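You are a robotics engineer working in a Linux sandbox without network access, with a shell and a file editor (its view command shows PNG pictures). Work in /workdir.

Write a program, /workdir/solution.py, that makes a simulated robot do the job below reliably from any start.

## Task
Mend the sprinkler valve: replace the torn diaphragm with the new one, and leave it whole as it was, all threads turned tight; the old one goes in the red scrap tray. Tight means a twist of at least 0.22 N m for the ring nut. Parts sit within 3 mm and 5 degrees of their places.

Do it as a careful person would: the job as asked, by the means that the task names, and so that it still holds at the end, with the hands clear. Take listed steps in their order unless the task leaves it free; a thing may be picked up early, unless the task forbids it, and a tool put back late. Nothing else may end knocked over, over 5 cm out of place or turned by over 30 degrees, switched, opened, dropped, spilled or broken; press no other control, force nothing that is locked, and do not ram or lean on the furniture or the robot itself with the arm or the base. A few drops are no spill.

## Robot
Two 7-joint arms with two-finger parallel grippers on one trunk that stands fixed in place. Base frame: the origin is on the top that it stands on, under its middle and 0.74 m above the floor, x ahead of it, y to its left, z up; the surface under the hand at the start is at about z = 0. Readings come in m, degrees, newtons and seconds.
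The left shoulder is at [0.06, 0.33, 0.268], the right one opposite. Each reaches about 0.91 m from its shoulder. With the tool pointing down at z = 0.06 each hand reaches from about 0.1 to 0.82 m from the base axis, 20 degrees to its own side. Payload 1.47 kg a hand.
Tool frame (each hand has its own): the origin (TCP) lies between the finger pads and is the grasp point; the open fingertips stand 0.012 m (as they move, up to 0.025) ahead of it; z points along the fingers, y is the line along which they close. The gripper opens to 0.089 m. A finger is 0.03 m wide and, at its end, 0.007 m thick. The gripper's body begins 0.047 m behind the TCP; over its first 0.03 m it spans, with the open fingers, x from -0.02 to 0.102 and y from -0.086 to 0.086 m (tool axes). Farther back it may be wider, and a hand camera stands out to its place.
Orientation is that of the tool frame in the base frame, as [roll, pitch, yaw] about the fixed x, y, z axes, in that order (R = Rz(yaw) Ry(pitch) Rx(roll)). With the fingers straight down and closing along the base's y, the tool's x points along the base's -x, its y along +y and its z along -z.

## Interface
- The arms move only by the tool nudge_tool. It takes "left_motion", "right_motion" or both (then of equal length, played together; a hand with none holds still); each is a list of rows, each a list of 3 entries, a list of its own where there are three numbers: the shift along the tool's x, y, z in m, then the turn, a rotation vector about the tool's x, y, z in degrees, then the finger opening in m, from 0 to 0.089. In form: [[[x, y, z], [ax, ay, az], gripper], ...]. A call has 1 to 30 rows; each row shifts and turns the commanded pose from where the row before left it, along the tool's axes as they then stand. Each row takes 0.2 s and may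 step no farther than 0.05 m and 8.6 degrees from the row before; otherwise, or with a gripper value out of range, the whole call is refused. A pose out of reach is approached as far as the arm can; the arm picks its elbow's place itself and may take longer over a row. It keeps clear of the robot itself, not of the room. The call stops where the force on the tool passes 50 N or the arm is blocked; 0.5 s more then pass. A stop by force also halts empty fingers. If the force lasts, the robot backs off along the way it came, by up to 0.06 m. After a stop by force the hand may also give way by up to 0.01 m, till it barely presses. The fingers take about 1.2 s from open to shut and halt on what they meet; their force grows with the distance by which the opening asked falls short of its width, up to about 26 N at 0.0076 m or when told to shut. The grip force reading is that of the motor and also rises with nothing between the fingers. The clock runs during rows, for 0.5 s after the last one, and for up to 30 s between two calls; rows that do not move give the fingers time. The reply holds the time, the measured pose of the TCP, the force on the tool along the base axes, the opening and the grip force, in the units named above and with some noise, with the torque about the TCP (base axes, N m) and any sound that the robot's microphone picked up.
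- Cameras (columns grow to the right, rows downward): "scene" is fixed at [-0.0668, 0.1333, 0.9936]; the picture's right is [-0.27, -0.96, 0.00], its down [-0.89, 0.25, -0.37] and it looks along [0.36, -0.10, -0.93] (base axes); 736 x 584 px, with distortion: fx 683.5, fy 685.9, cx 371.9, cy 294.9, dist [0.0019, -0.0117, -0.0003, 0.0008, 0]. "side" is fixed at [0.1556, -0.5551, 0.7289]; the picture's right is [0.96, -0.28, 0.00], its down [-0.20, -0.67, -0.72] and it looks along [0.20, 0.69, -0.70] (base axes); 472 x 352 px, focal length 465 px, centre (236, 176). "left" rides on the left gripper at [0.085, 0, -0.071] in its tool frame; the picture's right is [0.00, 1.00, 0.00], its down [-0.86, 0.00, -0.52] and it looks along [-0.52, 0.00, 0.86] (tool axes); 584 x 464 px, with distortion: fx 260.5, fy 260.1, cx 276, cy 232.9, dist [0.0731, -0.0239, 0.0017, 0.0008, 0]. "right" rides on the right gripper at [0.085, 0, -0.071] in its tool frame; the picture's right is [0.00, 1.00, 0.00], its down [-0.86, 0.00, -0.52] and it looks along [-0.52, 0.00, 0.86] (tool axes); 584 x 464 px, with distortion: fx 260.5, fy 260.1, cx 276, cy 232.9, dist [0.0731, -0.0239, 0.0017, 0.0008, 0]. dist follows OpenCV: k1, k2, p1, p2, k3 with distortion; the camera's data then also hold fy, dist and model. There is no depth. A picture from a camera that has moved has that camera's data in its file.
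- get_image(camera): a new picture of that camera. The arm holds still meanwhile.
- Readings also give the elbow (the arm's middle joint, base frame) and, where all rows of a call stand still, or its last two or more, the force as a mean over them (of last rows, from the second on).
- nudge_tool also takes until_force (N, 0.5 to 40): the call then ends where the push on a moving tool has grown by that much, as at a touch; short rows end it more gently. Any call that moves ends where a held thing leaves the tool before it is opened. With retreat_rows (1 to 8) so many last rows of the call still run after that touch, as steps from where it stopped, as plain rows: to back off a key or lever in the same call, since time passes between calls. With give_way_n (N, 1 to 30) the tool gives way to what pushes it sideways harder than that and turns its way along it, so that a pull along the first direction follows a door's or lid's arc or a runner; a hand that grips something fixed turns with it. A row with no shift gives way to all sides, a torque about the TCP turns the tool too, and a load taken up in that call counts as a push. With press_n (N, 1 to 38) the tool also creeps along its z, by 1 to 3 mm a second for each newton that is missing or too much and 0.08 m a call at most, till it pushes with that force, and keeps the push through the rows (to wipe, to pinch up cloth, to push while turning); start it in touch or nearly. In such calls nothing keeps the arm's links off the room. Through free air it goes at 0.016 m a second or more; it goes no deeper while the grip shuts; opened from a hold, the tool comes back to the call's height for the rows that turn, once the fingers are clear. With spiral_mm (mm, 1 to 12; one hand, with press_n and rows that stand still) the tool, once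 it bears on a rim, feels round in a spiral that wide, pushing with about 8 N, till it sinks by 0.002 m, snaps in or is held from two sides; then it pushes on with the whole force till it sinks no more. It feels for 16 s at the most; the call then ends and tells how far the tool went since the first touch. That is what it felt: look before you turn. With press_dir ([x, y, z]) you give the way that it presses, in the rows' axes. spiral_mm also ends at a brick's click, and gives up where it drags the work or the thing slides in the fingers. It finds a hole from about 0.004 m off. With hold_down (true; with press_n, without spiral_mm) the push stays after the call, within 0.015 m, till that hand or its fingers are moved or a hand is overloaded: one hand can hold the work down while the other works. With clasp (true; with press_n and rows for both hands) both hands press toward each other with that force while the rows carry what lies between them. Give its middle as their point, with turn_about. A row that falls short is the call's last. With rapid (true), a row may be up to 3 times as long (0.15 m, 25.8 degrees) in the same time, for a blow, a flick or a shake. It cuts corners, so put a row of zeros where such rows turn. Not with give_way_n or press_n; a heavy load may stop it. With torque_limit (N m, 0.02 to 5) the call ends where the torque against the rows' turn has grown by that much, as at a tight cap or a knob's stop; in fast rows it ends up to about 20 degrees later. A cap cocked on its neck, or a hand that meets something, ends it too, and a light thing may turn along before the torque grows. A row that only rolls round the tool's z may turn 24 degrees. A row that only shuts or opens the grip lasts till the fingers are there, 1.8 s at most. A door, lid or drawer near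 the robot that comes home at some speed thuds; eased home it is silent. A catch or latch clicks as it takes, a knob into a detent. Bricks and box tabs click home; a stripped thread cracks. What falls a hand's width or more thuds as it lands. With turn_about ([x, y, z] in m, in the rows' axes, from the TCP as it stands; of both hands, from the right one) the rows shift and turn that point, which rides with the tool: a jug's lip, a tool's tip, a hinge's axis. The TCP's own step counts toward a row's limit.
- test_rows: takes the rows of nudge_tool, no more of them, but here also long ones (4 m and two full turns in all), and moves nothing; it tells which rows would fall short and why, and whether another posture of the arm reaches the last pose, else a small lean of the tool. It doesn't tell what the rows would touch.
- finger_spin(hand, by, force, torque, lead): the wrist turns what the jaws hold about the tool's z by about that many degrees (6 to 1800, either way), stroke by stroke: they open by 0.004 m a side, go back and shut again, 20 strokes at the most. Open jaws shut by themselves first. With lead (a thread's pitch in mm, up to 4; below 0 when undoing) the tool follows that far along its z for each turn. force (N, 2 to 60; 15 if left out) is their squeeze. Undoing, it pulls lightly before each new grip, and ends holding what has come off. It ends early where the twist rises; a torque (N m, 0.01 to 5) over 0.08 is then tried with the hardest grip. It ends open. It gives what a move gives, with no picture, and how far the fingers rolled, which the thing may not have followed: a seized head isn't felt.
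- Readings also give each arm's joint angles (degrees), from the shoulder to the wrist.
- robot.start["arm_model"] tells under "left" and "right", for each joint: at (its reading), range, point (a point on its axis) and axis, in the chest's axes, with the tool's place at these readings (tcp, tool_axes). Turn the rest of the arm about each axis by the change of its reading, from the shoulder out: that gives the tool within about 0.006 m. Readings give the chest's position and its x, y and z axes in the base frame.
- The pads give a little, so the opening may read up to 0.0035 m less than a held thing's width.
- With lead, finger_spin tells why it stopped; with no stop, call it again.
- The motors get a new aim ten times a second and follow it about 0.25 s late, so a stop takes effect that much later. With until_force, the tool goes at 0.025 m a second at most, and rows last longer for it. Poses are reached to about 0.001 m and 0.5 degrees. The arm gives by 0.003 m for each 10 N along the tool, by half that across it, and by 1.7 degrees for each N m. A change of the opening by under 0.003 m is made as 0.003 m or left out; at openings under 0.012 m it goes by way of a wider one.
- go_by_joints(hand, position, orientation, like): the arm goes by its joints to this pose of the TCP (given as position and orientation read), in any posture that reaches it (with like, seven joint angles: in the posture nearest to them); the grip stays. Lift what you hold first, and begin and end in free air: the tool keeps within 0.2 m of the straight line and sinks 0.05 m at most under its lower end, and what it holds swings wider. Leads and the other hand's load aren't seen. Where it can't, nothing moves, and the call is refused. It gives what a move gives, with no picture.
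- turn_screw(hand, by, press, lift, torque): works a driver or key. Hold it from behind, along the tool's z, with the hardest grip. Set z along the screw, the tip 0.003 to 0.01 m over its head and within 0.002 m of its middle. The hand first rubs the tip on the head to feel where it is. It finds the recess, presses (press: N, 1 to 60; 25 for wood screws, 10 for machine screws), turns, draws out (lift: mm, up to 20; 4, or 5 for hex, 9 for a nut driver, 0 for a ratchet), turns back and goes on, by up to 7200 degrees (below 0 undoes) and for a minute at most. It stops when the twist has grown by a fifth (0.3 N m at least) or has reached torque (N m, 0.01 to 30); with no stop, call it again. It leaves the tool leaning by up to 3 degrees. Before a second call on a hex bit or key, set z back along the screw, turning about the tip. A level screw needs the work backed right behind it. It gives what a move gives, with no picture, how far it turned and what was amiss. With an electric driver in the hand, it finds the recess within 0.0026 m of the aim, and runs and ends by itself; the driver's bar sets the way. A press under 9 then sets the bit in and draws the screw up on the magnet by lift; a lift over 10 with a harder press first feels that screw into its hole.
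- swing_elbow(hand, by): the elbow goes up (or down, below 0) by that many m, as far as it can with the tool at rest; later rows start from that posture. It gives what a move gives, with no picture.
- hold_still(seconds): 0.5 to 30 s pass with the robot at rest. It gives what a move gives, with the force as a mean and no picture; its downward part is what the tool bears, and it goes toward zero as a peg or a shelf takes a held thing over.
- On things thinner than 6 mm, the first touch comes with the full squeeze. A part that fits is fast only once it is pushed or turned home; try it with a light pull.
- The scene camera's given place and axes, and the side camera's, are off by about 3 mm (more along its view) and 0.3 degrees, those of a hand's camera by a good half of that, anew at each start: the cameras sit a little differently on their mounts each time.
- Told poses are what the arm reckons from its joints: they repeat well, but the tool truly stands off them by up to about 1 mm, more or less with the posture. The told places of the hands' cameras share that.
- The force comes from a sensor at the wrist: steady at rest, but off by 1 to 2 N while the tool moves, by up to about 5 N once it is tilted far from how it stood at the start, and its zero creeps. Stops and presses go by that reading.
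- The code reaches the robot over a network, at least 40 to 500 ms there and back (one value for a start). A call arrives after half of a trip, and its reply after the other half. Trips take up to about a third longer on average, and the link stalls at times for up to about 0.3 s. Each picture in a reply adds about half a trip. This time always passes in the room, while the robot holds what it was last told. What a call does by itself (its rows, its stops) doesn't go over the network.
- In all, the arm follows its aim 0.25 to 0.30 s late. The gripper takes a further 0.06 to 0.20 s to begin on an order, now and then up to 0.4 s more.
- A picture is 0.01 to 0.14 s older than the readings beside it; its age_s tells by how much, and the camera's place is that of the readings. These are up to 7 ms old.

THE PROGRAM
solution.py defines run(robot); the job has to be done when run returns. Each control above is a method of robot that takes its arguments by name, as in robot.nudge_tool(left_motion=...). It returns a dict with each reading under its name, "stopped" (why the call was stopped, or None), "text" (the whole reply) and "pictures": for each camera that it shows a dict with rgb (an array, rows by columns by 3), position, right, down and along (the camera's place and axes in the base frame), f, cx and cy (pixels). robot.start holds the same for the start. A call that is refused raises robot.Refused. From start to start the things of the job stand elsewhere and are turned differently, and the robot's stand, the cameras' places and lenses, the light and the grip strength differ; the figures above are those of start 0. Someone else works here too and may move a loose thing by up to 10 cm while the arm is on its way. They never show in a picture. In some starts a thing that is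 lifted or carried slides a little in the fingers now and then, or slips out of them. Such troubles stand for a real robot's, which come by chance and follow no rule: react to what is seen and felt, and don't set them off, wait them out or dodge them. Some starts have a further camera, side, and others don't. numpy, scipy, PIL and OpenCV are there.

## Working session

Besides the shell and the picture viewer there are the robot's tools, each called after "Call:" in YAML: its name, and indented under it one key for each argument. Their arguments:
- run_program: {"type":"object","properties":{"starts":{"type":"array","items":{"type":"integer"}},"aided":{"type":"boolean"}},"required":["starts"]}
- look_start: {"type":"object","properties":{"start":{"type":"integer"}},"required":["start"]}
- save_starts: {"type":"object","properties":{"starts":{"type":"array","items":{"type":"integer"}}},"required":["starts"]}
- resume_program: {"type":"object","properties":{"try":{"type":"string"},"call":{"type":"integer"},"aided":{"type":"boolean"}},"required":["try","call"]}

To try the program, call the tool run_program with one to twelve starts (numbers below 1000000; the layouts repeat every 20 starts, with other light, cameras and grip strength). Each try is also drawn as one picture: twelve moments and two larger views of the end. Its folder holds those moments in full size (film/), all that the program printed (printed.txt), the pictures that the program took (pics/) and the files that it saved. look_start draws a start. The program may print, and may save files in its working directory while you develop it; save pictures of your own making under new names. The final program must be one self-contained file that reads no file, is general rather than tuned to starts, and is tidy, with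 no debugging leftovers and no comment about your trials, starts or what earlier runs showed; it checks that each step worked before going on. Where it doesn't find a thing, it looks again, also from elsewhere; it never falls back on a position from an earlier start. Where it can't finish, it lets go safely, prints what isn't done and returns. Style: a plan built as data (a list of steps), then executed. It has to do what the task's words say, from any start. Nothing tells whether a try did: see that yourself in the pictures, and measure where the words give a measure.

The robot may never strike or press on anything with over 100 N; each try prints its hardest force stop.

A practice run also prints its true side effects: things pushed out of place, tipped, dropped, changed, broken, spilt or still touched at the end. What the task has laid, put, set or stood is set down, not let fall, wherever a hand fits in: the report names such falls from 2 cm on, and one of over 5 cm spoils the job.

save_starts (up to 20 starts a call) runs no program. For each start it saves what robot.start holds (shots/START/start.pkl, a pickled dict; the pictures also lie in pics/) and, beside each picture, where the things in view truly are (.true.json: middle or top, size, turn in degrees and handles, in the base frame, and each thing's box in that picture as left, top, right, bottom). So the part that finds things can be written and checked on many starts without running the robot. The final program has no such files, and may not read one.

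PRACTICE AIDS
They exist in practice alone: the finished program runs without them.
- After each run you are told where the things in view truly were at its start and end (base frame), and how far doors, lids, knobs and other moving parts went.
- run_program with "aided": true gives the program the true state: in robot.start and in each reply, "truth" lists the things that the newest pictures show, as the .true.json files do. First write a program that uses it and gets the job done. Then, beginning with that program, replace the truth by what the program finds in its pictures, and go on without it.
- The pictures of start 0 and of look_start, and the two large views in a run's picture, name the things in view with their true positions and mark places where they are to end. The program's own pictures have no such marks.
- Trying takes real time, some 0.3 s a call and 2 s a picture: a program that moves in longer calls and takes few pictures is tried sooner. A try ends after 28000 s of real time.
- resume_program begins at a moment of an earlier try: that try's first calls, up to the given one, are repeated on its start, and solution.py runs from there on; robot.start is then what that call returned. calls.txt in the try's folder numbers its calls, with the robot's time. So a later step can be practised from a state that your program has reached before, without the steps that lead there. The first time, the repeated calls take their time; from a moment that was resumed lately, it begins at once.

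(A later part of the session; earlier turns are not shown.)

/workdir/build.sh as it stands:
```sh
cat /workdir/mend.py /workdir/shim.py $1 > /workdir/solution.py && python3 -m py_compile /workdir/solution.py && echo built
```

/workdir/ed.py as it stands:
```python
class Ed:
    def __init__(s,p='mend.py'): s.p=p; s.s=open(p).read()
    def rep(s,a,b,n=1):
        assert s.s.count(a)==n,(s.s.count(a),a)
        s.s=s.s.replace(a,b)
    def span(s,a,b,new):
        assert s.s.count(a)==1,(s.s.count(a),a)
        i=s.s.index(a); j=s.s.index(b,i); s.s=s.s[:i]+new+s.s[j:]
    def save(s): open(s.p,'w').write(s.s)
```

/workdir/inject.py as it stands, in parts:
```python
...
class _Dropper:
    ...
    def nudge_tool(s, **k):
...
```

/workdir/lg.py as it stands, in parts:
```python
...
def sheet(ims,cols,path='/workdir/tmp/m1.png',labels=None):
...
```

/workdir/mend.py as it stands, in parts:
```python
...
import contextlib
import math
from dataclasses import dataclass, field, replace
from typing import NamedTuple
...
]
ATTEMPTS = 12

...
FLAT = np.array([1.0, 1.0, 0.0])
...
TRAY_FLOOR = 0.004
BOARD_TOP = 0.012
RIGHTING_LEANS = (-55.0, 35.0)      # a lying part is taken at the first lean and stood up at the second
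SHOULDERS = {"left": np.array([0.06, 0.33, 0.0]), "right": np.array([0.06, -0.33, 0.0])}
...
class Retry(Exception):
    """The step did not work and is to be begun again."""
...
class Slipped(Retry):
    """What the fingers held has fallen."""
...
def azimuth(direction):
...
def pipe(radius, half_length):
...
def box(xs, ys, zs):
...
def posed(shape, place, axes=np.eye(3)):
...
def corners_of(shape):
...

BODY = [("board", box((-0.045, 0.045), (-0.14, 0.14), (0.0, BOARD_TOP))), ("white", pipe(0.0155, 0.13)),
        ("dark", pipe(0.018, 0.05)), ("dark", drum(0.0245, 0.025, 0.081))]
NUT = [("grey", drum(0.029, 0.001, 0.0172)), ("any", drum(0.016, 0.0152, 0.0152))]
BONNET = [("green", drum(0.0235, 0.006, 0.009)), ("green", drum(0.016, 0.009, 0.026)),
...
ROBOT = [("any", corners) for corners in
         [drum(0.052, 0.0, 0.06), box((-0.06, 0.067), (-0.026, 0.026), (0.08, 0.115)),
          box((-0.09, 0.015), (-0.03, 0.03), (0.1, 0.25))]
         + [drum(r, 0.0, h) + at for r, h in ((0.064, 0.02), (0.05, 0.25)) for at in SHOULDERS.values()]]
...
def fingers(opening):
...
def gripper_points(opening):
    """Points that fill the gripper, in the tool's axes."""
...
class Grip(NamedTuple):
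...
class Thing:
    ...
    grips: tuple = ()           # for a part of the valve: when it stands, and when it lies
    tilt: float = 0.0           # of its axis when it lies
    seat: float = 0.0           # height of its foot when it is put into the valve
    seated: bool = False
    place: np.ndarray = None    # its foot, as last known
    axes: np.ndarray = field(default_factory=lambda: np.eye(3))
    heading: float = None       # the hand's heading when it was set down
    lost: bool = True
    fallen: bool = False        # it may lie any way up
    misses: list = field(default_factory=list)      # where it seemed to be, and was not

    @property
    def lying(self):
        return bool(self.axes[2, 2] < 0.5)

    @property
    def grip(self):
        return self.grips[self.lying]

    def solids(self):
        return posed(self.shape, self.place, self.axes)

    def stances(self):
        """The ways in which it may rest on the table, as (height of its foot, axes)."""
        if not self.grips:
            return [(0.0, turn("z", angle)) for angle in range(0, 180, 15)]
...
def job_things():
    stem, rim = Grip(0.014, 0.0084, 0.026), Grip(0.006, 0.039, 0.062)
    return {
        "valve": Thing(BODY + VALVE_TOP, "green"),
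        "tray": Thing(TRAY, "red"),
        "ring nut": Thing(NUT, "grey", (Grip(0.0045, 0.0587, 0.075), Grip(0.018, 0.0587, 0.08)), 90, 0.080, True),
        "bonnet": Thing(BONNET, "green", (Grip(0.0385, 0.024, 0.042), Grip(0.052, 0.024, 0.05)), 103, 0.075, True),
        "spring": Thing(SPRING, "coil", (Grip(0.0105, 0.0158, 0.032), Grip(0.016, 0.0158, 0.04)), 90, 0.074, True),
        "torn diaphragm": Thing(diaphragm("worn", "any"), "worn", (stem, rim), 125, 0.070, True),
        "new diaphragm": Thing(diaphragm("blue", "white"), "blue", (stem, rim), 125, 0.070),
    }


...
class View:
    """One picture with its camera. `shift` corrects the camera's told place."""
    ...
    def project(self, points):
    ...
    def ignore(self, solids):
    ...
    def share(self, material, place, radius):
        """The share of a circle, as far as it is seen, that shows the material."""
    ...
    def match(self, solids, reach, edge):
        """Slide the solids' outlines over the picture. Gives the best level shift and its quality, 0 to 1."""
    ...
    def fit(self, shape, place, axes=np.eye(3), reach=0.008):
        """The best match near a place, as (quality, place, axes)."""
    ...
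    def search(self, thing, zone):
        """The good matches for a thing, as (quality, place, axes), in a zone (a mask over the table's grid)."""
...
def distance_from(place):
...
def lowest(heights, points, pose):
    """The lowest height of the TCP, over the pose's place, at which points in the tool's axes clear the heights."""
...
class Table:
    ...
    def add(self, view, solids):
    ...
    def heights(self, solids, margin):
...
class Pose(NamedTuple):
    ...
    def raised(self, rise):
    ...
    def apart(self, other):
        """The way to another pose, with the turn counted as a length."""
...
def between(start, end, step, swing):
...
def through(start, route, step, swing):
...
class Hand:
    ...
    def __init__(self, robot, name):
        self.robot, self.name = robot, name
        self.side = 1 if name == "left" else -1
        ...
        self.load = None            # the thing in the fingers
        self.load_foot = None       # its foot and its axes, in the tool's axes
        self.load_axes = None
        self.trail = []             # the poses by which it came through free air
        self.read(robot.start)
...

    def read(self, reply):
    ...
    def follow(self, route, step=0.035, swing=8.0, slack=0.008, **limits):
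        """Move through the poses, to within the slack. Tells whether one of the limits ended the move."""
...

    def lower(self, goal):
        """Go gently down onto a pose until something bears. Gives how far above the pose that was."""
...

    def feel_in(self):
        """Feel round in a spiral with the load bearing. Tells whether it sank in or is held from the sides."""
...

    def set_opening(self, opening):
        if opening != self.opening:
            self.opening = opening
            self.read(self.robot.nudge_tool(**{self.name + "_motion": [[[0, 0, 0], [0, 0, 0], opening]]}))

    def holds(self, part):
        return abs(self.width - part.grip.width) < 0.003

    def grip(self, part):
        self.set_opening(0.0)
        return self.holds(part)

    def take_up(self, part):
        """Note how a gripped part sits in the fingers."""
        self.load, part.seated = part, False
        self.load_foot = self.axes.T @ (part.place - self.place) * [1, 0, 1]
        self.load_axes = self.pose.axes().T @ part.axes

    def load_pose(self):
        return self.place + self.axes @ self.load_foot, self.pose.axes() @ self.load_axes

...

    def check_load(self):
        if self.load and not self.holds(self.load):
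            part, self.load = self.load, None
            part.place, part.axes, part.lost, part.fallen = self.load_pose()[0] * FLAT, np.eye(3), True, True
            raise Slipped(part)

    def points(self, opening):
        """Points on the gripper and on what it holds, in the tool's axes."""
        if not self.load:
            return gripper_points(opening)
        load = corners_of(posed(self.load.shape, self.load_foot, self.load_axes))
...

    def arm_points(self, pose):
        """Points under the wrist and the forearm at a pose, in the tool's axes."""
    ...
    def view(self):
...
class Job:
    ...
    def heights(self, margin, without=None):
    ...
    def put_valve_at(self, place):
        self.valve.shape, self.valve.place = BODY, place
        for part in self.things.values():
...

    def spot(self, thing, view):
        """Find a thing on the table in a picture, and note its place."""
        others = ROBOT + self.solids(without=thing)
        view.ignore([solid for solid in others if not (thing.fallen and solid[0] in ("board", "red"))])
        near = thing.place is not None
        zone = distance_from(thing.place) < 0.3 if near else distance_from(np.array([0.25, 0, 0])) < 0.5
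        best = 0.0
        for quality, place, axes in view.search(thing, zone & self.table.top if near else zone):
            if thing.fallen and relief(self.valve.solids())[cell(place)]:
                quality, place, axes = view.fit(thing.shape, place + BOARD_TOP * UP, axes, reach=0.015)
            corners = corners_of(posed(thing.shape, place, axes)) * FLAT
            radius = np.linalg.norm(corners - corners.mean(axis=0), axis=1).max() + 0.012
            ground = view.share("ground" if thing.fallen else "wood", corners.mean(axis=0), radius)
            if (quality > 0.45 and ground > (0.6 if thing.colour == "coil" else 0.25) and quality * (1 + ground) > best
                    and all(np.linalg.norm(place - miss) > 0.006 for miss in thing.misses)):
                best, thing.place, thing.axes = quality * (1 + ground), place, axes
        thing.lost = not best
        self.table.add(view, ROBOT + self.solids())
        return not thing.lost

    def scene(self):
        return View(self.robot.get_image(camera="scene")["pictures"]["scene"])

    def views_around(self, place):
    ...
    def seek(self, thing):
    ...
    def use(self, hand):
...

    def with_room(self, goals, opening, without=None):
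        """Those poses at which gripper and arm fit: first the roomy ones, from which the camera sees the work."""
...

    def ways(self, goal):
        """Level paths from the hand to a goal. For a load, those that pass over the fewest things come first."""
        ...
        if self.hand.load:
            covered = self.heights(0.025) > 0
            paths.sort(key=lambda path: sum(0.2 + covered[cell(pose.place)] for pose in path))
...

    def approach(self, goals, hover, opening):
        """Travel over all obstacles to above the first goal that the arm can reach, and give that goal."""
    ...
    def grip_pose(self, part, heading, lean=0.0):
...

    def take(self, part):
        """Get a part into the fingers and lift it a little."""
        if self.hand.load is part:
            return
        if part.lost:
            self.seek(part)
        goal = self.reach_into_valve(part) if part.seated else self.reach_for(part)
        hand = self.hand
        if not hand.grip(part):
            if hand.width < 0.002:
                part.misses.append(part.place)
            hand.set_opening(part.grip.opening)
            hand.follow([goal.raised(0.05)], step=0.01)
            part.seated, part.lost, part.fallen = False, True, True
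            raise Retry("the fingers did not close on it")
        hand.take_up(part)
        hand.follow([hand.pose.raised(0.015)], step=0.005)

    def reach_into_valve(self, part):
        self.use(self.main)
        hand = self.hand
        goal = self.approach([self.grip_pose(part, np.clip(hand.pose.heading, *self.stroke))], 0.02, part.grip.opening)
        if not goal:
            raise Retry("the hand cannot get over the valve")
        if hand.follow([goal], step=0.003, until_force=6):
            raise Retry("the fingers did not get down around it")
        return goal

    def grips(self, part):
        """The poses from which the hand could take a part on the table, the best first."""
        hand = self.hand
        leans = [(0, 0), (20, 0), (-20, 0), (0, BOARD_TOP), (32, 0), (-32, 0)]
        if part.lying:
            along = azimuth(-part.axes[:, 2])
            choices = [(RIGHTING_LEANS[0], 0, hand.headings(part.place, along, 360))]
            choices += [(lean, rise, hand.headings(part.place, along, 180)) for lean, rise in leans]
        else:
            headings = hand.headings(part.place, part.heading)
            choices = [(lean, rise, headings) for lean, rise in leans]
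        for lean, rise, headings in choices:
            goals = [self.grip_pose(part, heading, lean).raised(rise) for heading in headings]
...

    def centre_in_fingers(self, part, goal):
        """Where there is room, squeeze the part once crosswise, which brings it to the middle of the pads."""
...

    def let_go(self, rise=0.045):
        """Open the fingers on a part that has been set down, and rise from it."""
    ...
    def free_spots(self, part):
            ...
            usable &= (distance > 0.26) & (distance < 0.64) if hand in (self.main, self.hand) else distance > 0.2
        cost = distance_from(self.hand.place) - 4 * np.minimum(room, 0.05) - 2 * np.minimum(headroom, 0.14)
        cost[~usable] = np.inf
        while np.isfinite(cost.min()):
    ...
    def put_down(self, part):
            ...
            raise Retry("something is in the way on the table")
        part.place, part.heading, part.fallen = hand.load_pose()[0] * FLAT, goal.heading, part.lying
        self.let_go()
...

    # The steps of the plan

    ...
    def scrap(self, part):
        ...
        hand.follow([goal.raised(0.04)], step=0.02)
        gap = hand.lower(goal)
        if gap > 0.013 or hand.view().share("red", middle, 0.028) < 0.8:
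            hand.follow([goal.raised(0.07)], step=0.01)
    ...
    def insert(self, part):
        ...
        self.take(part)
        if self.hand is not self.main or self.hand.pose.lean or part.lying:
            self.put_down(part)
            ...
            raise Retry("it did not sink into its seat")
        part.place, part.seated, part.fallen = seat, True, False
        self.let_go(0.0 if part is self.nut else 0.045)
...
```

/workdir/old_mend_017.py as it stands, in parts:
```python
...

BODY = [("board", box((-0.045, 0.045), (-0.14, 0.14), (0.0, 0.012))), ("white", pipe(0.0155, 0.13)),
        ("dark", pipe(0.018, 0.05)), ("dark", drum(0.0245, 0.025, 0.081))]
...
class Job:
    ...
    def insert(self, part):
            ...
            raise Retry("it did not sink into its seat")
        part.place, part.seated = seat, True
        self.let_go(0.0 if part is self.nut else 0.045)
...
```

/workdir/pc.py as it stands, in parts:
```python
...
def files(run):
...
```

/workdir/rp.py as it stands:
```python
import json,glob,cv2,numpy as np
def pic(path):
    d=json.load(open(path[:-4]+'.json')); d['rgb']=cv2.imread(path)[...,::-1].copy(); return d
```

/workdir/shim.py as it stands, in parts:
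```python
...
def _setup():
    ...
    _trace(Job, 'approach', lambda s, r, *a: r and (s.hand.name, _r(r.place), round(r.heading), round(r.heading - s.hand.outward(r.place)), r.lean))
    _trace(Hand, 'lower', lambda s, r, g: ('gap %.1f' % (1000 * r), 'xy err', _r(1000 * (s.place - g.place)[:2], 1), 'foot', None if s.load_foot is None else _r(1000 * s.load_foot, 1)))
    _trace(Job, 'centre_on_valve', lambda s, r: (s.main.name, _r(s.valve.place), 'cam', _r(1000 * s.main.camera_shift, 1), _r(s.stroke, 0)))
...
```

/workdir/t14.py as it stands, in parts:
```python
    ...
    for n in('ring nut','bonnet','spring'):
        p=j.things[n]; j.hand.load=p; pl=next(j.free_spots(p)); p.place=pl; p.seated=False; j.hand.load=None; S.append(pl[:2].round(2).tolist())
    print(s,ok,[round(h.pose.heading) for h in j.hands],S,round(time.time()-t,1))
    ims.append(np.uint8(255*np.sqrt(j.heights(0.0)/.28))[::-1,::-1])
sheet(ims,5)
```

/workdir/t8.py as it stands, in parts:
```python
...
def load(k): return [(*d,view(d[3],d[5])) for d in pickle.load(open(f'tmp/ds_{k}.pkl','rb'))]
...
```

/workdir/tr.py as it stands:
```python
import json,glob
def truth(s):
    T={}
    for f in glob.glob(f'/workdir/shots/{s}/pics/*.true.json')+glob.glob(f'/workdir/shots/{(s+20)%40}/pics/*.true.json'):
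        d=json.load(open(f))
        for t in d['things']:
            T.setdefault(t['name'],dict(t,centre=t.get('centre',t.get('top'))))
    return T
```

View /workdir/tmp/m1.png

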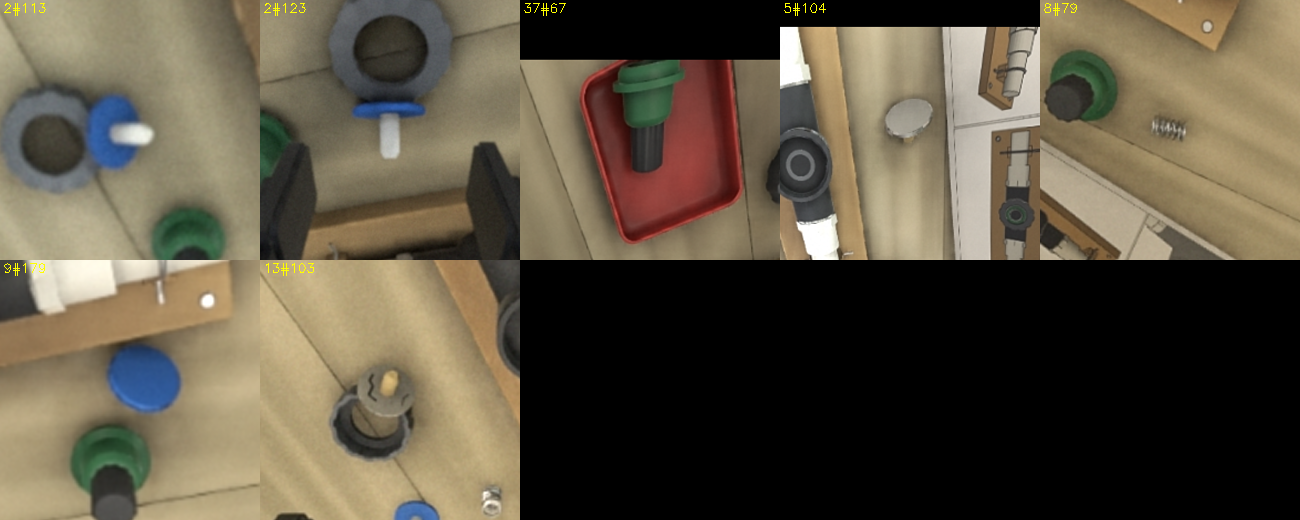

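```bash
cd /workdir; sh ts.sh 020_start9 "^DROP ('insert', 'new" 200 iaph 2>/dev/null | grep -v "search\|spot" | head -44; echo; sh ts.sh 020_start9 "^DROP ('set_aside', 'spring" 200 spring 2>/dev/null | grep  "pic\|approach\|spot\|set aside" | head -20
```

```text
DROP ('insert','new diaphragm') at [0.2366,0.0559,0.1018]
insert new diaphragm: it slipped out of the fingers
#178 t364 l 9r  p[0.2365,0.0558,0.24] w0.0888 F[0.0,-0.4,0.0] [142,36]
approach ('left',[0.236,0.0561,0.24],-12,45,0.0)
#179 pic l [([0.206,0.032,0.01],126),([0.225,-0.16,0.018],0)]
#181 t368 l 11r  p[0.2114,0.0299,0.0892] w0.0619 F[0.0,-0.4,0.2] [155,27]
approach ('left',[0.2121,0.0301,0.0387],-30,33,0)
#182 pic l [([0.206,0.032,0.01],126),([0.225,-0.16,0.018],0)]
#183 t373 l 14r {uf6} p[0.2122,0.0294,0.0384] w0.0619 F[-0.1,-0.1,0.0] [156,32]
#184 pic l [([0.206,0.032,0.01],126)]
fit Q0.98 [0.2166,0.027,0.018] shift [0.1,-0.3,0.0]
#185 t375 l 1r  p[0.213,0.0295,0.0409] w0.0328 F[1.0,1.4,5.4] [156,32]
#186 t378 l 1r  p[0.2128,0.0297,0.0409] w0.0616 F[0.1,-0.2,0.1] [156,31]
#187 t380 l 6r  p[0.2121,0.0294,0.0886] w0.0616 F[-0.4,-0.4,0.2] [155,26]
insert new diaphragm: the fingers did not close on it
#189 t383 l 9r  p[0.2172,0.0268,0.2393] w0.0888 F[-0.2,-0.3,0.1] [139,23]
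approach ('left',[0.2165,0.0273,0.24],-30,33,0.0)
#190 pic l [([0.206,0.033,0.01],126),([0.225,-0.16,0.018],0)]
#192 t387 l 9r  p[0.2118,0.03,0.0887] w0.0616 F[-0.3,-0.3,0.0] [155,28]
approach ('left',[0.2121,0.03,0.0387],-28,35,0)
#193 pic l [([0.206,0.033,0.01],126),([0.225,-0.16,0.018],0)]
#194 t391 l 14r {uf6} p[0.2124,0.0303,0.0393] w0.0616 F[-0.1,-0.1,0.1] [156,33]
#195 pic l [([0.206,0.033,0.01],126)]
fit Q0.98 [0.2167,0.0275,0.018] shift [-0.0,-0.3,0.0]
#196 t394 l 1r  p[0.2131,0.0303,0.0408] w0.0328 F[1.8,0.6,2.6] [156,34]
#197 t395 l 1r  p[0.2123,0.0301,0.0394] w0.0616 F[-0.1,-0.3,0.0] [156,33]
#198 t397 l 5r  p[0.2126,0.0304,0.0895] w0.0616 F[-0.1,-0.1,0.0] [154,28]
insert new diaphragm: the fingers did not close on it
#200 t400 l 9r  p[0.2173,0.0277,0.2404] w0.0885 F[0.0,-0.3,0.0] [139,24]
approach ('left',[0.2167,0.0279,0.24],-28,35,0.0)
#201 pic l [([0.206,0.033,0.01],126),([0.225,-0.16,0.018],0)]
#203 t404 l 9r  p[0.2116,0.0308,0.089] w0.0616 F[-0.3,-0.3,0.1] [155,27]
approach ('left',[0.2121,0.031,0.0387],-28,35,0)
#204 pic l [([0.206,0.033,0.01],126),([0.225,-0.16,0.018],0)]
#205 t408 l 14r {uf6} p[0.2123,0.0305,0.0379] w0.0616 F[0.0,-0.2,0.1] [156,33]
#206 pic l [([0.206,0.033,0.01],126)]
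fit Q0.96 [0.217,0.0283,0.018] shift [0.4,-0.4,0.0]
#207 t411 l 1r  p[0.2132,0.0304,0.0409] w0.0328 F[0.1,2.4,8.0] [156,34]
#208 t413 l 1r  p[0.2131,0.0304,0.0409] w0.0616 F[0.0,-0.4,0.0] [156,33]
#209 t415 l 6r  p[0.2125,0.0306,0.0883] w0.0616 F[-0.3,-0.1,0.0] [155,28]
insert new diaphragm: the fingers did not close on it
#211 t418 l 9r  p[0.2167,0.029,0.2395] w0.0888 F[-0.2,-0.3,0.1] [140,24]
approach ('left',[0.2166,0.0287,0.24],-28,35,0.0)
#212 pic l [([0.206,0.033,0.01],126),([0.225,-0.16,0.018],0)]

set aside spring: it slipped out of the fingers
approach ('left',[0.367,0.1105,0.24],49,84,0.0)
#101 pic l [([0.39,0.119,0.008],90)]
spot ('spring',True,[0.193,-0.0247,0.008])
approach None
approach None
set aside spring: no hand can get at it
approach ('left',[0.193,-0.0247,0.24],-208,-139,0.0)
#108 pic l [([0.39,0.119,0.008],90)]
spot ('spring',True,[0.2433,0.2736,0.008])
approach None
approach None
set aside spring: no hand can get at it
approach ('left',[0.2433,0.2736,0.24],-52,-35,0.0)
#114 pic l []
spot ('spring',False,[0.2433,0.2736,0.008])
approach ('left',[0.2433,0.2736,0.24],68,85,0.0)
#117 pic l [([0.39,0.119,0.008],90)]
spot ('spring',True,[0.4002,0.124,0.008])
approach ('left',[0.3769,0.1165,0.0314],18,52,-20)
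```

```bash
cd /workdir
cat > t16.py <<'EOF'
"""offline: search for fallen parts in saved pictures"""
import sys,re,glob,time,numpy as np,importlib
import mend as M
from rp import pic
from pc import files
KEY={'ring nut':'ring nut','bonnet':'e bonnet','spring':'e spring'}
MID={'ring nut':.010,'bonnet':.032,'spring':.013,'torn diaphragm':.014,'new diaphragm':.014}
def cases(run,most=3):
    cur=None;places={}
    for l in open(f'runs/{run}/trace.txt'):
        m=re.match(r" +spot \('([^']+)', True, (.*)\)",l)
        if m and not (cur and cur[0]==m[1]): places[m[1]]=np.array(eval(m[2]))
        m=re.match(r" +centre_on_valve \('\w+', (\[[^]]*\]), 'cam', (\[[^]]*\])",l)
        if m: places['valve']=np.array(eval(m[1]))
        m=re.match(r"DROP \('\w+', '([^']+)'\) at (.*)",l)
        if m: cur=[m[1],np.array(eval(m[2])),0]
        if 'lower (' in l: cur=None
        m=re.match(r' *#(\d+) pic (\w+) (.*)',l)
        if m and cur and cur[2]<most and m[2]!='scene':
            T=[t for t in eval(m[3]) if t[0]==KEY.get(cur[0],'iaphragm')]
            if cur[0]=='torn diaphragm' and 'new diaphragm' in places: T=[t for t in T if np.linalg.norm(np.array(t[1])[:2]-places['new diaphragm'][:2])>.02]
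            if cur[0]=='new diaphragm': T=[t for t in T if np.linalg.norm(np.array(t[1])[:2]-places['tray'][:2])>.02]
            if T: cur[2]+=1; yield int(m[1]),cur[0],cur[1],T[0],dict(places)
def job(run,places,name):
    import pickle
    class R: Refused=KeyError
    r=R(); s=int(run.split('start')[1]); r.start=pickle.load(open(f'shots/{s%40}/start.pkl','rb')); j=M.Job(r)
    v=M.View(r.start['pictures']['scene'])
    for t in (j.valve,j.tray,j.things['new diaphragm']): j.spot(t,v)
    j.put_valve_at(places['valve']*M.FLAT)
    for n,p in places.items():
        if n not in('valve',name): t=j.things[n]; t.place,t.lost,t.seated=p,False,False
    return j
if __name__=='__main__':
  for run in sys.argv[1:]:
    F=files(run)
    for call,name,at,T,places in cases(run):
        j=job(run,places,name); p=j.things[name]; p.place,p.lost,p.fallen,p.seated=at*M.FLAT,True,True,False
        v=M.View(pic(F[call]),0.0,[("any",M.box((0,.001),(0,.001),(5,5.001)))]); t=time.time()
        found=[];S=M.View.search
        def s2(self,*a): r=S(self,*a); found.extend(r); return r
        M.View.search=s2; ok=j.spot(p,v); M.View.search=S
        mid=lambda pl,ax: pl+ax[:,2]*MID[name]
        err=lambda pl,ax: round(1000*np.linalg.norm((mid(pl,ax)-T[1])[:2]))
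        print(run[9:],call,name[:6],'z%.3f tilt%d h%.2f'%(T[1][2],T[2],v.eye[2]),'->',ok and (err(p.place,p.axes),'L' if p.lying else 'U'),'|',' '.join('%.2f%s:%d'%(q,'L' if ax[2,2]<.5 else 'U',err(pl,ax)) for q,pl,ax in sorted(found,key=lambda x:-x[0])[:6]),'%.0fs'%(time.time()-t))
EOF
python3 t16.py 020_start{37,2,5,8,9,13}
```

```text
37 67 bonnet z0.022 tilt103 h0.31 -> (1, 'L') | 0.83L:1 0.83L:1 0.54L:35 0.47L:31 0.34L:6 0.27L:22 1s
37 74 bonnet z0.022 tilt103 h0.31 -> (3, 'L') | 0.84L:3 0.83L:3 0.39L:27 0.39L:27 0.30L:18 0.30L:18 0s
37 81 bonnet z0.022 tilt103 h0.31 -> (2, 'L') | 0.84L:2 0.84L:2 0.36L:30 0.36L:30 0.32L:19 0.31L:17 0s
2 113 new di z0.023 tilt50 h0.31 -> (5, 'L') | 0.78L:5 0.78L:5 0.48L:23 0.37U:13 0.35L:8 0.34L:8 0s
2 119 new di z0.023 tilt50 h0.31 -> (19, 'L') | 0.76L:19 0.76L:19 0.37L:12 0.36L:13 0.32U:6 0.25L:26 0s
2 123 new di z0.023 tilt50 h0.15 -> (20, 'L') | 0.87L:20 0.86L:20 0.38L:18 0.32U:1 0.30L:30 0.25L:30 0s
5 56 ring n z0.010 tilt0 h0.31 -> (3, 'U') | 0.90U:3 0.32L:363 0.31L:359 0.29L:6 0.29L:5 0.27L:18 1s
5 59 ring n z0.010 tilt0 h0.15 -> (2, 'U') | 0.83U:2 0.41L:16 0.41L:16 0.33L:10 0.33L:12 0.27L:187 4s
5 61 ring n z0.010 tilt0 h0.10 -> (2, 'U') | 0.72U:2 0.31L:39 0.31L:39 0.29L:105 0.29L:106 0.28L:108 5s
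5 104 torn d z0.010 tilt126 h0.31 -> (2, 'L') | 0.75L:2 0.75L:2 0.59L:208 0.59L:208 0.59L:208 0.59L:209 2s
5 110 torn d z0.010 tilt126 h0.31 -> (2, 'L') | 0.92L:2 0.92L:2 0.69L:215 0.69L:208 0.68L:212 0.68L:211 2s
5 116 torn d z0.010 tilt126 h0.31 -> (2, 'L') | 0.92L:2 0.92L:2 0.68L:212 0.68L:212 0.68L:210 0.67L:210 2s
8 79 spring z0.008 tilt90 h0.31 -> (2, 'L') | 0.61L:2 0.61L:3 0.61L:2 0.60L:3 0.54L:247 0.54L:273 1s
8 85 spring z0.008 tilt90 h0.31 -> (1, 'L') | 0.54L:1 0.54U:133 0.54L:1 0.54L:2 0.54L:2 0.50U:122 1s
8 221 spring z0.008 tilt90 h0.31 -> (289, 'L') | 0.67L:289 0.67L:289 0.66L:289 0.66L:288 0.64L:113 0.57L:289 1s
9 56 ring n z0.010 tilt0 h0.31 -> (1, 'U') | 0.83U:1 0.32L:304 0.27L:1 0.27L:2 0.26L:16 0.25L:247 1s
9 59 ring n z0.010 tilt0 h0.15 -> (2, 'U') | 0.81U:2 0.42L:16 0.39L:15 0.33L:184 0.33L:185 0.33L:211 5s
9 61 ring n z0.010 tilt0 h0.10 -> (2, 'U') | 0.66U:2 0.34L:100 0.34L:100 0.31L:100 0.31L:99 0.31L:99 6s
9 101 spring z0.008 tilt90 h0.31 -> (253, 'L') | 0.56L:253 0.56L:267 0.56L:268 0.56L:268 0.56L:267 0.55L:252 2s
9 108 spring z0.008 tilt90 h0.31 -> (6, 'L') | 0.92L:6 0.92L:6 0.92L:4 0.92L:4 0.89L:204 0.89L:205 2s
9 117 spring z0.008 tilt90 h0.31 -> (2, 'L') | 0.60L:2 0.60L:3 0.60L:3 0.59L:3 0.58L:167 0.58L:166 2s
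9 154 torn d z0.087 tilt0 h0.18 -> (39, 'L') | 0.50L:39 0.50L:39 0.49L:42 0.47L:154 0.47L:191 0.46L:193 1s
9 179 new di z0.010 tilt126 h0.31 -> (2, 'L') | 1.05L:2 1.05L:2 0.43U:5 0s
9 182 new di z0.010 tilt126 h0.16 -> (1, 'L') | 1.05L:1 1.04L:1 0.33U:3 1s
9 184 new di z0.010 tilt126 h0.11 -> (3, 'L') | 1.00L:1 1.00L:3 0.30U:3 1s
13 55 ring n z0.010 tilt180 h0.31 -> (2, 'U') | 0.53U:2 0.37L:17 0.36L:14 0.36L:14 0.28L:332 0.28L:342 1s
13 58 ring n z0.010 tilt180 h0.15 -> (3, 'U') | 0.50U:3 0.38L:17 0.38L:17 0.35L:229 0.33L:18 0.33L:18 4s
13 60 ring n z0.010 tilt180 h0.10 -> False | 0.41U:4 0.30L:41 0.30L:41 0.29L:97 0.29L:97 0.29L:97 5s
13 103 torn d z0.023 tilt55 h0.31 -> (341, 'L') | 0.72L:341 0.72L:341 0.72L:341 0.72L:340 0.71L:339 0.53L:296 2s
13 117 torn d z0.023 tilt55 h0.31 -> (316, 'L') | 0.72L:313 0.72L:316 0.72L:314 0.72L:314 0.72L:313 0.72L:313 1s
13 124 torn d z0.023 tilt55 h0.31 -> False |  0s
```

```bash
cd /workdir; cat > t17.py <<'EOF'
import sys,cv2,numpy as np
import mend as M
from t16 import *
from lg import sheet
ims=[];labs=[]
for spec in sys.argv[1:]:
    run,c=spec.split('#'); F=files(run)
    for call,name,at,T,places in cases(run):
        if call!=int(c): continue
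        j=job(run,places,name); p=j.things[name]; p.place,p.lost,p.fallen,p.seated=at*M.FLAT,True,True,False
        P=pic(F[call]); v=M.View(P,0.0,[("any",M.box((0,.001),(0,.001),(5,5.001)))])
        found=[];S=M.View.search
        def s2(self,*a): r=S(self,*a); found.extend(r); s2.seen=self.seen; return r
        M.View.search=s2; ok=j.spot(p,v); M.View.search=S
        im=np.uint8(P['rgb']*(0.6+0.4*s2.seen[...,None]))
        for q,pl,ax in found:
            if q>.45: u=v.project(pl+ax[:,2]*MID[name]); cv2.circle(im,tuple(map(int,u)),14,(255,0,255),1); 
        cv2.circle(im,tuple(map(int,v.project(np.array(T[1])))),18,(0,255,0),1)
        ims.append(im[:330,60:524]); labs.append(spec)
sheet(ims,3,labels=labs)
EOF
python3 t17.py '020_start8#221' '020_start9#101' '020_start9#108' '020_start5#104' '020_start13#103' '020_start8#85' && echo ok
```

```text
ok
```

View /workdir/tmp/m1.png

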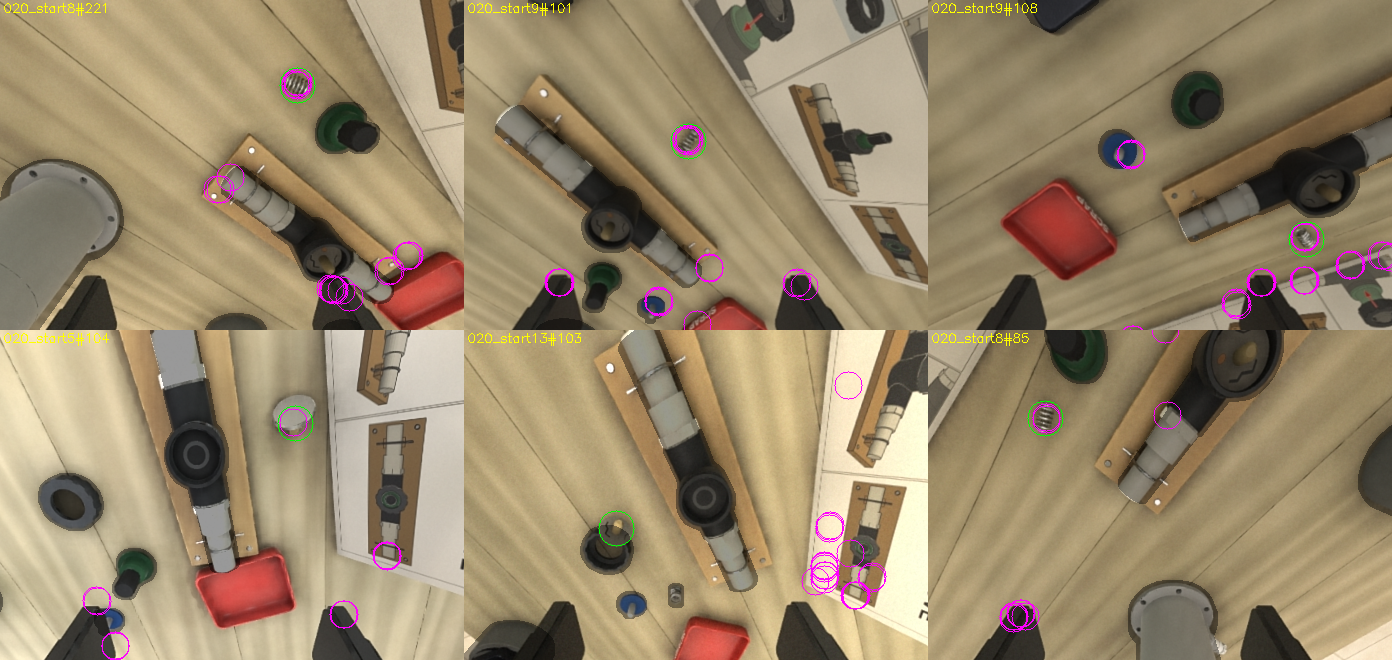

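```bash
cd /workdir; cat > e21.py <<'EOF'
from ed import Ed
e=Ed()
e.rep('BOARD_TOP = 0.012\n','')
e.rep('(0.0, BOARD_TOP))), ("white"','(0.0, 0.012))), ("white"')
e.rep('''NUT = [("grey"''','''FITTINGS = [("any", pipe(0.02, 0.138))] + [("any", box((-0.043, 0.043), (0.1 * end, 0.138 * end), (0.0, 0.015)))
                                           for end in (-1, 1)]
NUT = [("grey"''')
e.rep('self.valve.shape, self.valve.place = BODY, place','self.valve.shape, self.valve.place = BODY + FITTINGS, place')
e.rep('''    fallen: bool = False        # it may lie any way up
    misses: list = field(default_factory=list)      # where it seemed to be, and was not
''','''    fallen: bool = False        # it may lie any way up, or rest on something
    misses: list = field(default_factory=list)      # where it seemed to be, but could not be taken
''')
e.rep('''    def solids(self):
        return posed(self.shape, self.place, self.axes)
''','''    def solids(self):
        return posed(self.shape, self.place, self.axes)

    def middle(self):
        return corners_of(self.solids()).mean(axis=0) * FLAT
''')
e.rep('Grip(0.006, 0.039, 0.062)','Grip(0.006, 0.039, 0.058)')
e.rep('''        self.load_foot = None       # its foot and its axes, in the tool's axes
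''','''        self.load_width = None
        self.load_foot = None       # its foot and its axes, in the tool's axes
''')
e.span('''    def lower(self, goal):''','''    def feel_in''','''    def lower(self, goal, beyond=0.03):
        """Go gently down onto a pose, or beyond it, until something bears. Gives how far above the pose that was."""
        for _ in range(2):
            near = goal.at(min(self.pose.place[2], goal.place[2] + 0.014))
            descent = through(self.pose, [goal.at(self.pose.place[2]), near], 0.005, 8.0)
            self.follow(descent + between(near, goal.raised(-beyond), 0.002, 8.0), until_force=4)
            gap = self.place[2] - goal.place[2]
            if gap < 0.002:
                break
        return gap

''')
e.rep('''        gap = hand.lower(goal)
        if not -0.006''','''        gap = hand.lower(goal, beyond=0.008)
        if not -0.006''')
e.span('''    def set_opening(self, opening):''','''    def load_pose''','''    def set_opening(self, opening):
        if opening != self.opening or not opening:
            self.opening = opening
            self.read(self.robot.nudge_tool(**{self.name + "_motion": [[[0, 0, 0], [0, 0, 0], opening]]}))

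    def grip(self, part):
        """Shut the fingers. Tells whether they hold the part; a fallen one will do at any width."""
        self.set_opening(0.0)
        return abs(self.width - part.grip.width) < 0.003 or part.fallen and not part.seated and self.width > 0.005

    def take_up(self, part):
        """Note how a gripped part sits in the fingers."""
        self.load, self.load_width, part.seated = part, self.width, False
        self.load_foot = self.axes.T @ (part.place - self.place) * [1, part.fallen, 1]
        self.load_axes = self.pose.axes().T @ part.axes

''')
e.span('''    def check_load(self):''','''    def points''','''    def check_load(self):
        if self.load and abs(self.width - self.load_width) > 0.003:
            self.set_opening(0.0)
            self.load.fallen, self.load_width = True, self.width
            if self.width < 0.002:
                part, self.load = self.load, None
                part.place, part.axes, part.lost = self.load_pose()[0] * FLAT, np.eye(3), True
                raise Slipped(part)

''')
e.span('''    def spot(self, thing, view):''','''    def scene(self)''','''    def spot(self, thing, view):
        """Find a thing on the table in a picture, and note its place."""
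        others = ROBOT + self.solids(without=thing)
        view.ignore([solid for solid in others if not (thing.fallen and solid[0] in ("board", "red"))])
        known = thing.place is not None
        origin = thing.middle() if known else np.array([0.25, 0.0, 0.0])
        zone = self.table.top & (distance_from(origin) < 0.3) if known else distance_from(origin) < 0.5
        best = 0.0
        for quality, place, axes in view.search(thing, zone):
            match = replace(thing, place=place, axes=axes)
            middle = match.middle()
            radius = np.linalg.norm(corners_of(match.solids()) * FLAT - middle, axis=1).max() + 0.012
            ground = view.share("ground" if thing.fallen else "wood", middle, radius)
            doubt = known * (np.linalg.norm(middle - origin) / 0.2) ** 2
            doubt += sum(np.linalg.norm(middle - miss) < 0.015 for miss in thing.misses)
            score = quality * (1 + ground) / (1 + doubt)
            if quality > 0.45 and ground > (0.6 if thing.colour == "coil" else 0.25) and score > best:
                best, thing.place, thing.axes = score, place, axes
        thing.lost = not best
        self.table.add(view, ROBOT + self.solids())
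        return not thing.lost

''')
e.span('''    def with_room(self''','''    def ways''','''    def with_room(self, goals, opening, without=None, barely=False):
        """Those poses at which gripper and arm fit: first the roomy ones, from which the camera sees the work.
        To fit barely, the gripper needs no margin, and may come down on what is low and sturdy."""
        points = gripper_points(opening)
        sight = np.linspace([0.015, 0.0, 0.022], [0.085, 0.0, -0.071], 12)
        solids = self.solids(without)
        room, roomy = self.table.heights(solids, 0.0), self.heights(0.016, without)
        if barely:
            tight = self.table.heights([solid for solid in solids if solid[0] not in ("board", "red", "grey")], 0.0)
        else:
            tight = self.heights(0.004, without)
        fitting = [goal for goal in goals if goal.place[2] >= lowest(tight, points, goal)
                   and goal.place[2] >= lowest(room, self.hand.arm_points(goal), goal)
                   and all(goal.lean != other.lean or goal.apart(other) > 0.02 for other in self.shunned)]
        return sorted(fitting, key=lambda goal: lowest(roomy, np.vstack([points, sight]), goal) > goal.place[2])

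''')
e.rep('covered = self.heights(0.025) > 0','covered = self.heights(0.04) > 0')
e.span('''    def take(self, part):''','''    def centre_in_fingers''','''    def take(self, part):
        """Get a part into the fingers and lift it a little."""
        if self.hand.load is part:
            return
        if part.lost:
            self.seek(part)
        goal = self.reach_into_valve(part) if part.seated else self.reach_for(part)
        hand = self.hand
        if hand.grip(part):
            hand.take_up(part)
            if not hand.follow([hand.pose.raised(0.015)], step=0.005, until_force=12 if part.fallen else 40):
                return
            hand.load = None
        part.misses.append(part.middle())
        part.seated, part.lost, part.fallen = False, True, True
        self.shunned.append(goal)
        hand.set_opening(part.grip.opening)
        hand.follow([hand.pose.raised(0.05)], step=0.01)
        raise Retry("the fingers did not get hold of it")

    def feel_down(self, goal):
        """Lower the open fingers to a pose. Tells whether they met something, and then stops just above that."""
        hand = self.hand
        blocked = hand.follow([goal.at(hand.pose.place[2]), goal], step=0.004, until_force=5)
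        if blocked:
            hand.follow([hand.pose.raised(0.003)])
        return blocked

    def reach_into_valve(self, part):
        self.use(self.main)
        hand = self.hand
        goal = self.approach([self.grip_pose(part, np.clip(hand.pose.heading, *self.stroke))], 0.02, part.grip.opening)
        if not goal:
            raise Retry("the hand cannot get over the valve")
        part.fallen = self.feel_down(goal)
        return goal

    def grips(self, part):
        """The poses from which the hand could take a part on the table, the best first."""
        def fitting(lean, headings, barely=False):
            goals = [self.grip_pose(part, heading, lean) for heading in headings]
            return self.with_room(goals, part.grip.opening, part, barely)

        hand, along = self.hand, azimuth(-part.axes[:, 2])
        if part.lying and part is not self.things["torn diaphragm"]:
            yield from fitting(RIGHTING_LEANS[0], hand.headings(part.place, along, 360))
        for skew in (0, 20, -20, 45, -45, 70, -70, 90) if part.lying else (0,):
            headings = hand.headings(part.place, *((along + skew, 180) if part.lying else (part.heading, 15)))
            for barely, lean in itertools.product((False, True), (0, 20, -20, 32, -32)):
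                yield from fitting(lean, headings, barely)

    def reach_for(self, part):
        """Bring the open fingers down around a part on the table, looking again on the way."""
        for hand in sorted(self.hands, key=lambda hand: hand is not self.hand):
            self.use(hand)
            goal = self.approach(self.grips(part), 0.05, part.grip.opening)
            if goal:
                break
        else:
            self.use(self.main)
            part.misses.append(part.middle())
            part.lost = True
            raise Retry("no hand can get at it")
        expected = replace(part)
        seen = self.spot(part, hand.view())
        off = np.linalg.norm(part.middle() - expected.middle())
        if seen and off < 0.006 and part.axes[:, 2] @ expected.axes[:, 2] > 0.9:
            goal = goal._replace(place=goal.place + part.middle() - expected.middle())
        elif part.fallen and (not seen or off < 0.025 and (off > 0.006 or part.misses)):
            part.place, part.axes, part.lost = expected.place, expected.axes, False     # seen aslant, on something
        else:
            raise Retry("it is not where it was")
        blocked = self.feel_down(goal)
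        if not part.fallen:
            quality, place, _ = hand.view().fit(part.shape, part.place, part.axes)
            if blocked or quality < 0.3 or np.linalg.norm(place - part.place) > 0.004:
                part.lost = part.fallen = True
                hand.follow([goal.raised(0.05)], step=0.01)
                raise Retry("it is not between the fingers")
            if not goal.lean:
                self.centre_in_fingers(part, goal)
        return goal

''')
e.span('''        cost = distance_from(self.hand.place) - 4''','''        cost[~usable]''','''        lanes = [np.linspace(self.valve.place, thing.place, 8) for thing in (self.tray, self.things["new diaphragm"])]
        aside = np.min([distance_from(point) for point in np.vstack(lanes)], axis=0)
        cost = (distance_from(self.hand.place) - 4 * np.minimum(room, 0.06) - 2 * np.minimum(headroom, 0.14)
                - 2 * np.minimum(aside, 0.07) - 2 * np.minimum(distance_from(self.valve.place), 0.2))
''')
e.span('''        part.place, part.heading, part.fallen = hand.load_pose()''','''    # The steps''','''        part.place, part.heading, part.misses = hand.load_pose()[0] * FLAT, goal.heading, []
        self.let_go()
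        seen = self.spot(part, hand.view())
        part.fallen = not seen or part.lying
        if not seen:
            raise Retry("it does not stand where it was put")

''')
e.rep('''or self.hand.pose.lean or part.lying:''','''or self.hand.pose.lean or part.fallen:''')
e.rep('''part.place, part.seated, part.fallen = seat, True, False''','''part.place, part.seated = seat, True''')
e.rep('import math\n','import itertools\nimport math\n')
e.rep('ATTEMPTS = 12','ATTEMPTS = 16')
e.save()
EOF
python3 e21.py && sed -i 's/j.hand.load=p; pl=/j.hand.load=p; j.hand.place=j.valve.place; pl=/; s/ims.append(np.uint8(255\*np.sqrt(j.heights(0.0)\/.28))\[::-1,::-1\])/ims.append(np.uint8(255*np.sqrt(j.heights(0.0)\/.28))[::-1,::-1][40:,25:-25])/' t14.py && python3 t14.py | cut -c1-110 && python3 t16.py 020_start{8,9} | grep spring
```

```text
0 [True, True, True] [-180, 180] [[0.44, -0.08], [0.33, -0.1], [0.33, 0.33]] 2.5
1 [True, True, True] [-180, 180] [[0.2, -0.18], [0.11, -0.14], [0.41, -0.2]] 3.7
2 [True, True, True] [-180, 180] [[0.21, 0.04], [0.32, 0.34], [0.22, 0.13]] 2.0
3 [True, True, True] [-180, 180] [[0.23, -0.1], [0.34, -0.15], [0.23, -0.2]] 1.7
4 [True, True, True] [-180, 180] [[0.33, 0.29], [0.32, 0.4], [0.41, 0.35]] 2.2
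5 [True, True, True] [-180, 180] [[0.19, 0.1], [0.32, 0.34], [0.27, -0.1]] 2.3
6 [True, True, True] [-180, 179] [[0.33, 0.36], [0.18, 0.1], [0.25, -0.05]] 2.8
7 [True, True, True] [180, 180] [[0.3, -0.12], [0.34, 0.37], [0.33, -0.01]] 2.1
8 [True, True, True] [-179, 180] [[0.32, 0.3], [0.11, -0.14], [0.38, -0.21]] 3.2
9 [True, True, True] [-180, 180] [[0.4, 0.31], [0.36, -0.1], [0.32, 0.31]] 3.5
10 [True, True, True] [-180, 180] [[0.34, -0.12], [0.1, 0.13], [0.32, -0.02]] 1.8
11 [True, True, True] [-179, 180] [[0.33, 0.3], [0.16, -0.09], [0.4, 0.22]] 2.3
12 [True, True, True] [180, 180] [[0.1, 0.13], [0.34, 0.07], [0.18, 0.01]] 2.6
13 [True, True, True] [-180, 180] [[0.19, 0.1], [0.37, 0.35], [0.39, -0.08]] 2.1
14 [True, True, True] [-180, 179] [[0.2, -0.04], [0.33, 0.34], [0.18, 0.1]] 3.0
15 [True, True, True] [-180, 180] [[0.34, 0.28], [0.44, 0.33], [0.32, 0.38]] 2.4
16 [True, True, True] [-180, 180] [[0.33, 0.35], [0.22, -0.04], [0.37, -0.09]] 2.2
17 [True, True, True] [-180, 180] [[0.39, -0.22], [0.14, -0.14], [0.34, 0.46]] 1.6
18 [True, True, True] [-180, 180] [[0.15, -0.15], [0.32, 0.35], [0.35, -0.07]] 1.8
19 [True, True, True] [-180, 180] [[0.32, -0.2], [0.32, 0.29], [0.3, -0.12]] 2.6
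8 79 spring z0.008 tilt90 h0.31 -> (2, 'L') | 0.61L:2 0.61L:3 0.61L:2 0.60L:3 0.54L:247 0.54L:273 1s
8 85 spring z0.008 tilt90 h0.31 -> (1, 'L') | 0.54L:1 0.54U:133 0.54L:1 0.54L:2 0.54L:2 0.50L:273 1s
8 221 spring z0.008 tilt90 h0.31 -> (3, 'L') | 0.63L:285 0.63L:285 0.63L:285 0.62L:285 0.57L:329 0.56L:327 1s
9 101 spring z0.008 tilt90 h0.31 -> (3, 'L') | 0.56L:253 0.56L:267 0.56L:268 0.56L:268 0.56L:267 0.55L:252 1s
9 108 spring z0.008 tilt90 h0.31 -> (6, 'L') | 0.92L:6 0.92L:6 0.92L:4 0.92L:4 0.92L:200 0.91L:199 2s
9 117 spring z0.008 tilt90 h0.31 -> (2, 'L') | 0.61L:99 0.60L:2 0.60L:3 0.60L:3 0.59L:3 0.58L:97 2s
```

```bash
cd /workdir; cat > e22.py <<'EOF'
from ed import Ed
e=Ed()
e.span('''        off = np.linalg.norm(part.middle() - expected.middle())''','''        blocked = self.feel_down(goal)
        if not part.fallen''','''        shift = part.middle() - expected.middle()
        alike = abs(part.axes[:, 2] @ expected.axes[:, 2]) > 0.9
        if part.fallen and (not seen or 0.006 * (not part.misses) <= np.linalg.norm(shift) < 0.025):
            shift = np.zeros(3)     # what rests on something seems to shift when it is seen aslant
        elif not (seen and alike and np.linalg.norm(shift) < 0.006):
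            raise Retry("it is not where it was")
        part.place, part.axes, part.lost = expected.place + shift, expected.axes, False
        goal = goal._replace(place=goal.place + shift)
''')
e.rep('''        if hand.place[2] > 0.12:
            self.reach_into_valve(nut)
''','''        if hand.place[2] > 0.12:
            self.reach_into_valve(nut)
            if nut.fallen:
                raise Retry("the fingers did not get down around it")
''')
e.save()
EOF
python3 e22.py; sed -i 's/^_P_DROP = .*/_P_DROP = 0.4/' inject.py; sed -i "s/_trace(Hand, 'lower', lambda s, r, g:/_trace(Hand, 'lower', lambda s, r, g, *a:/" shim.py; sh build.sh inject.py; cp mend.py old_mend_021.py
```

```text
built
```

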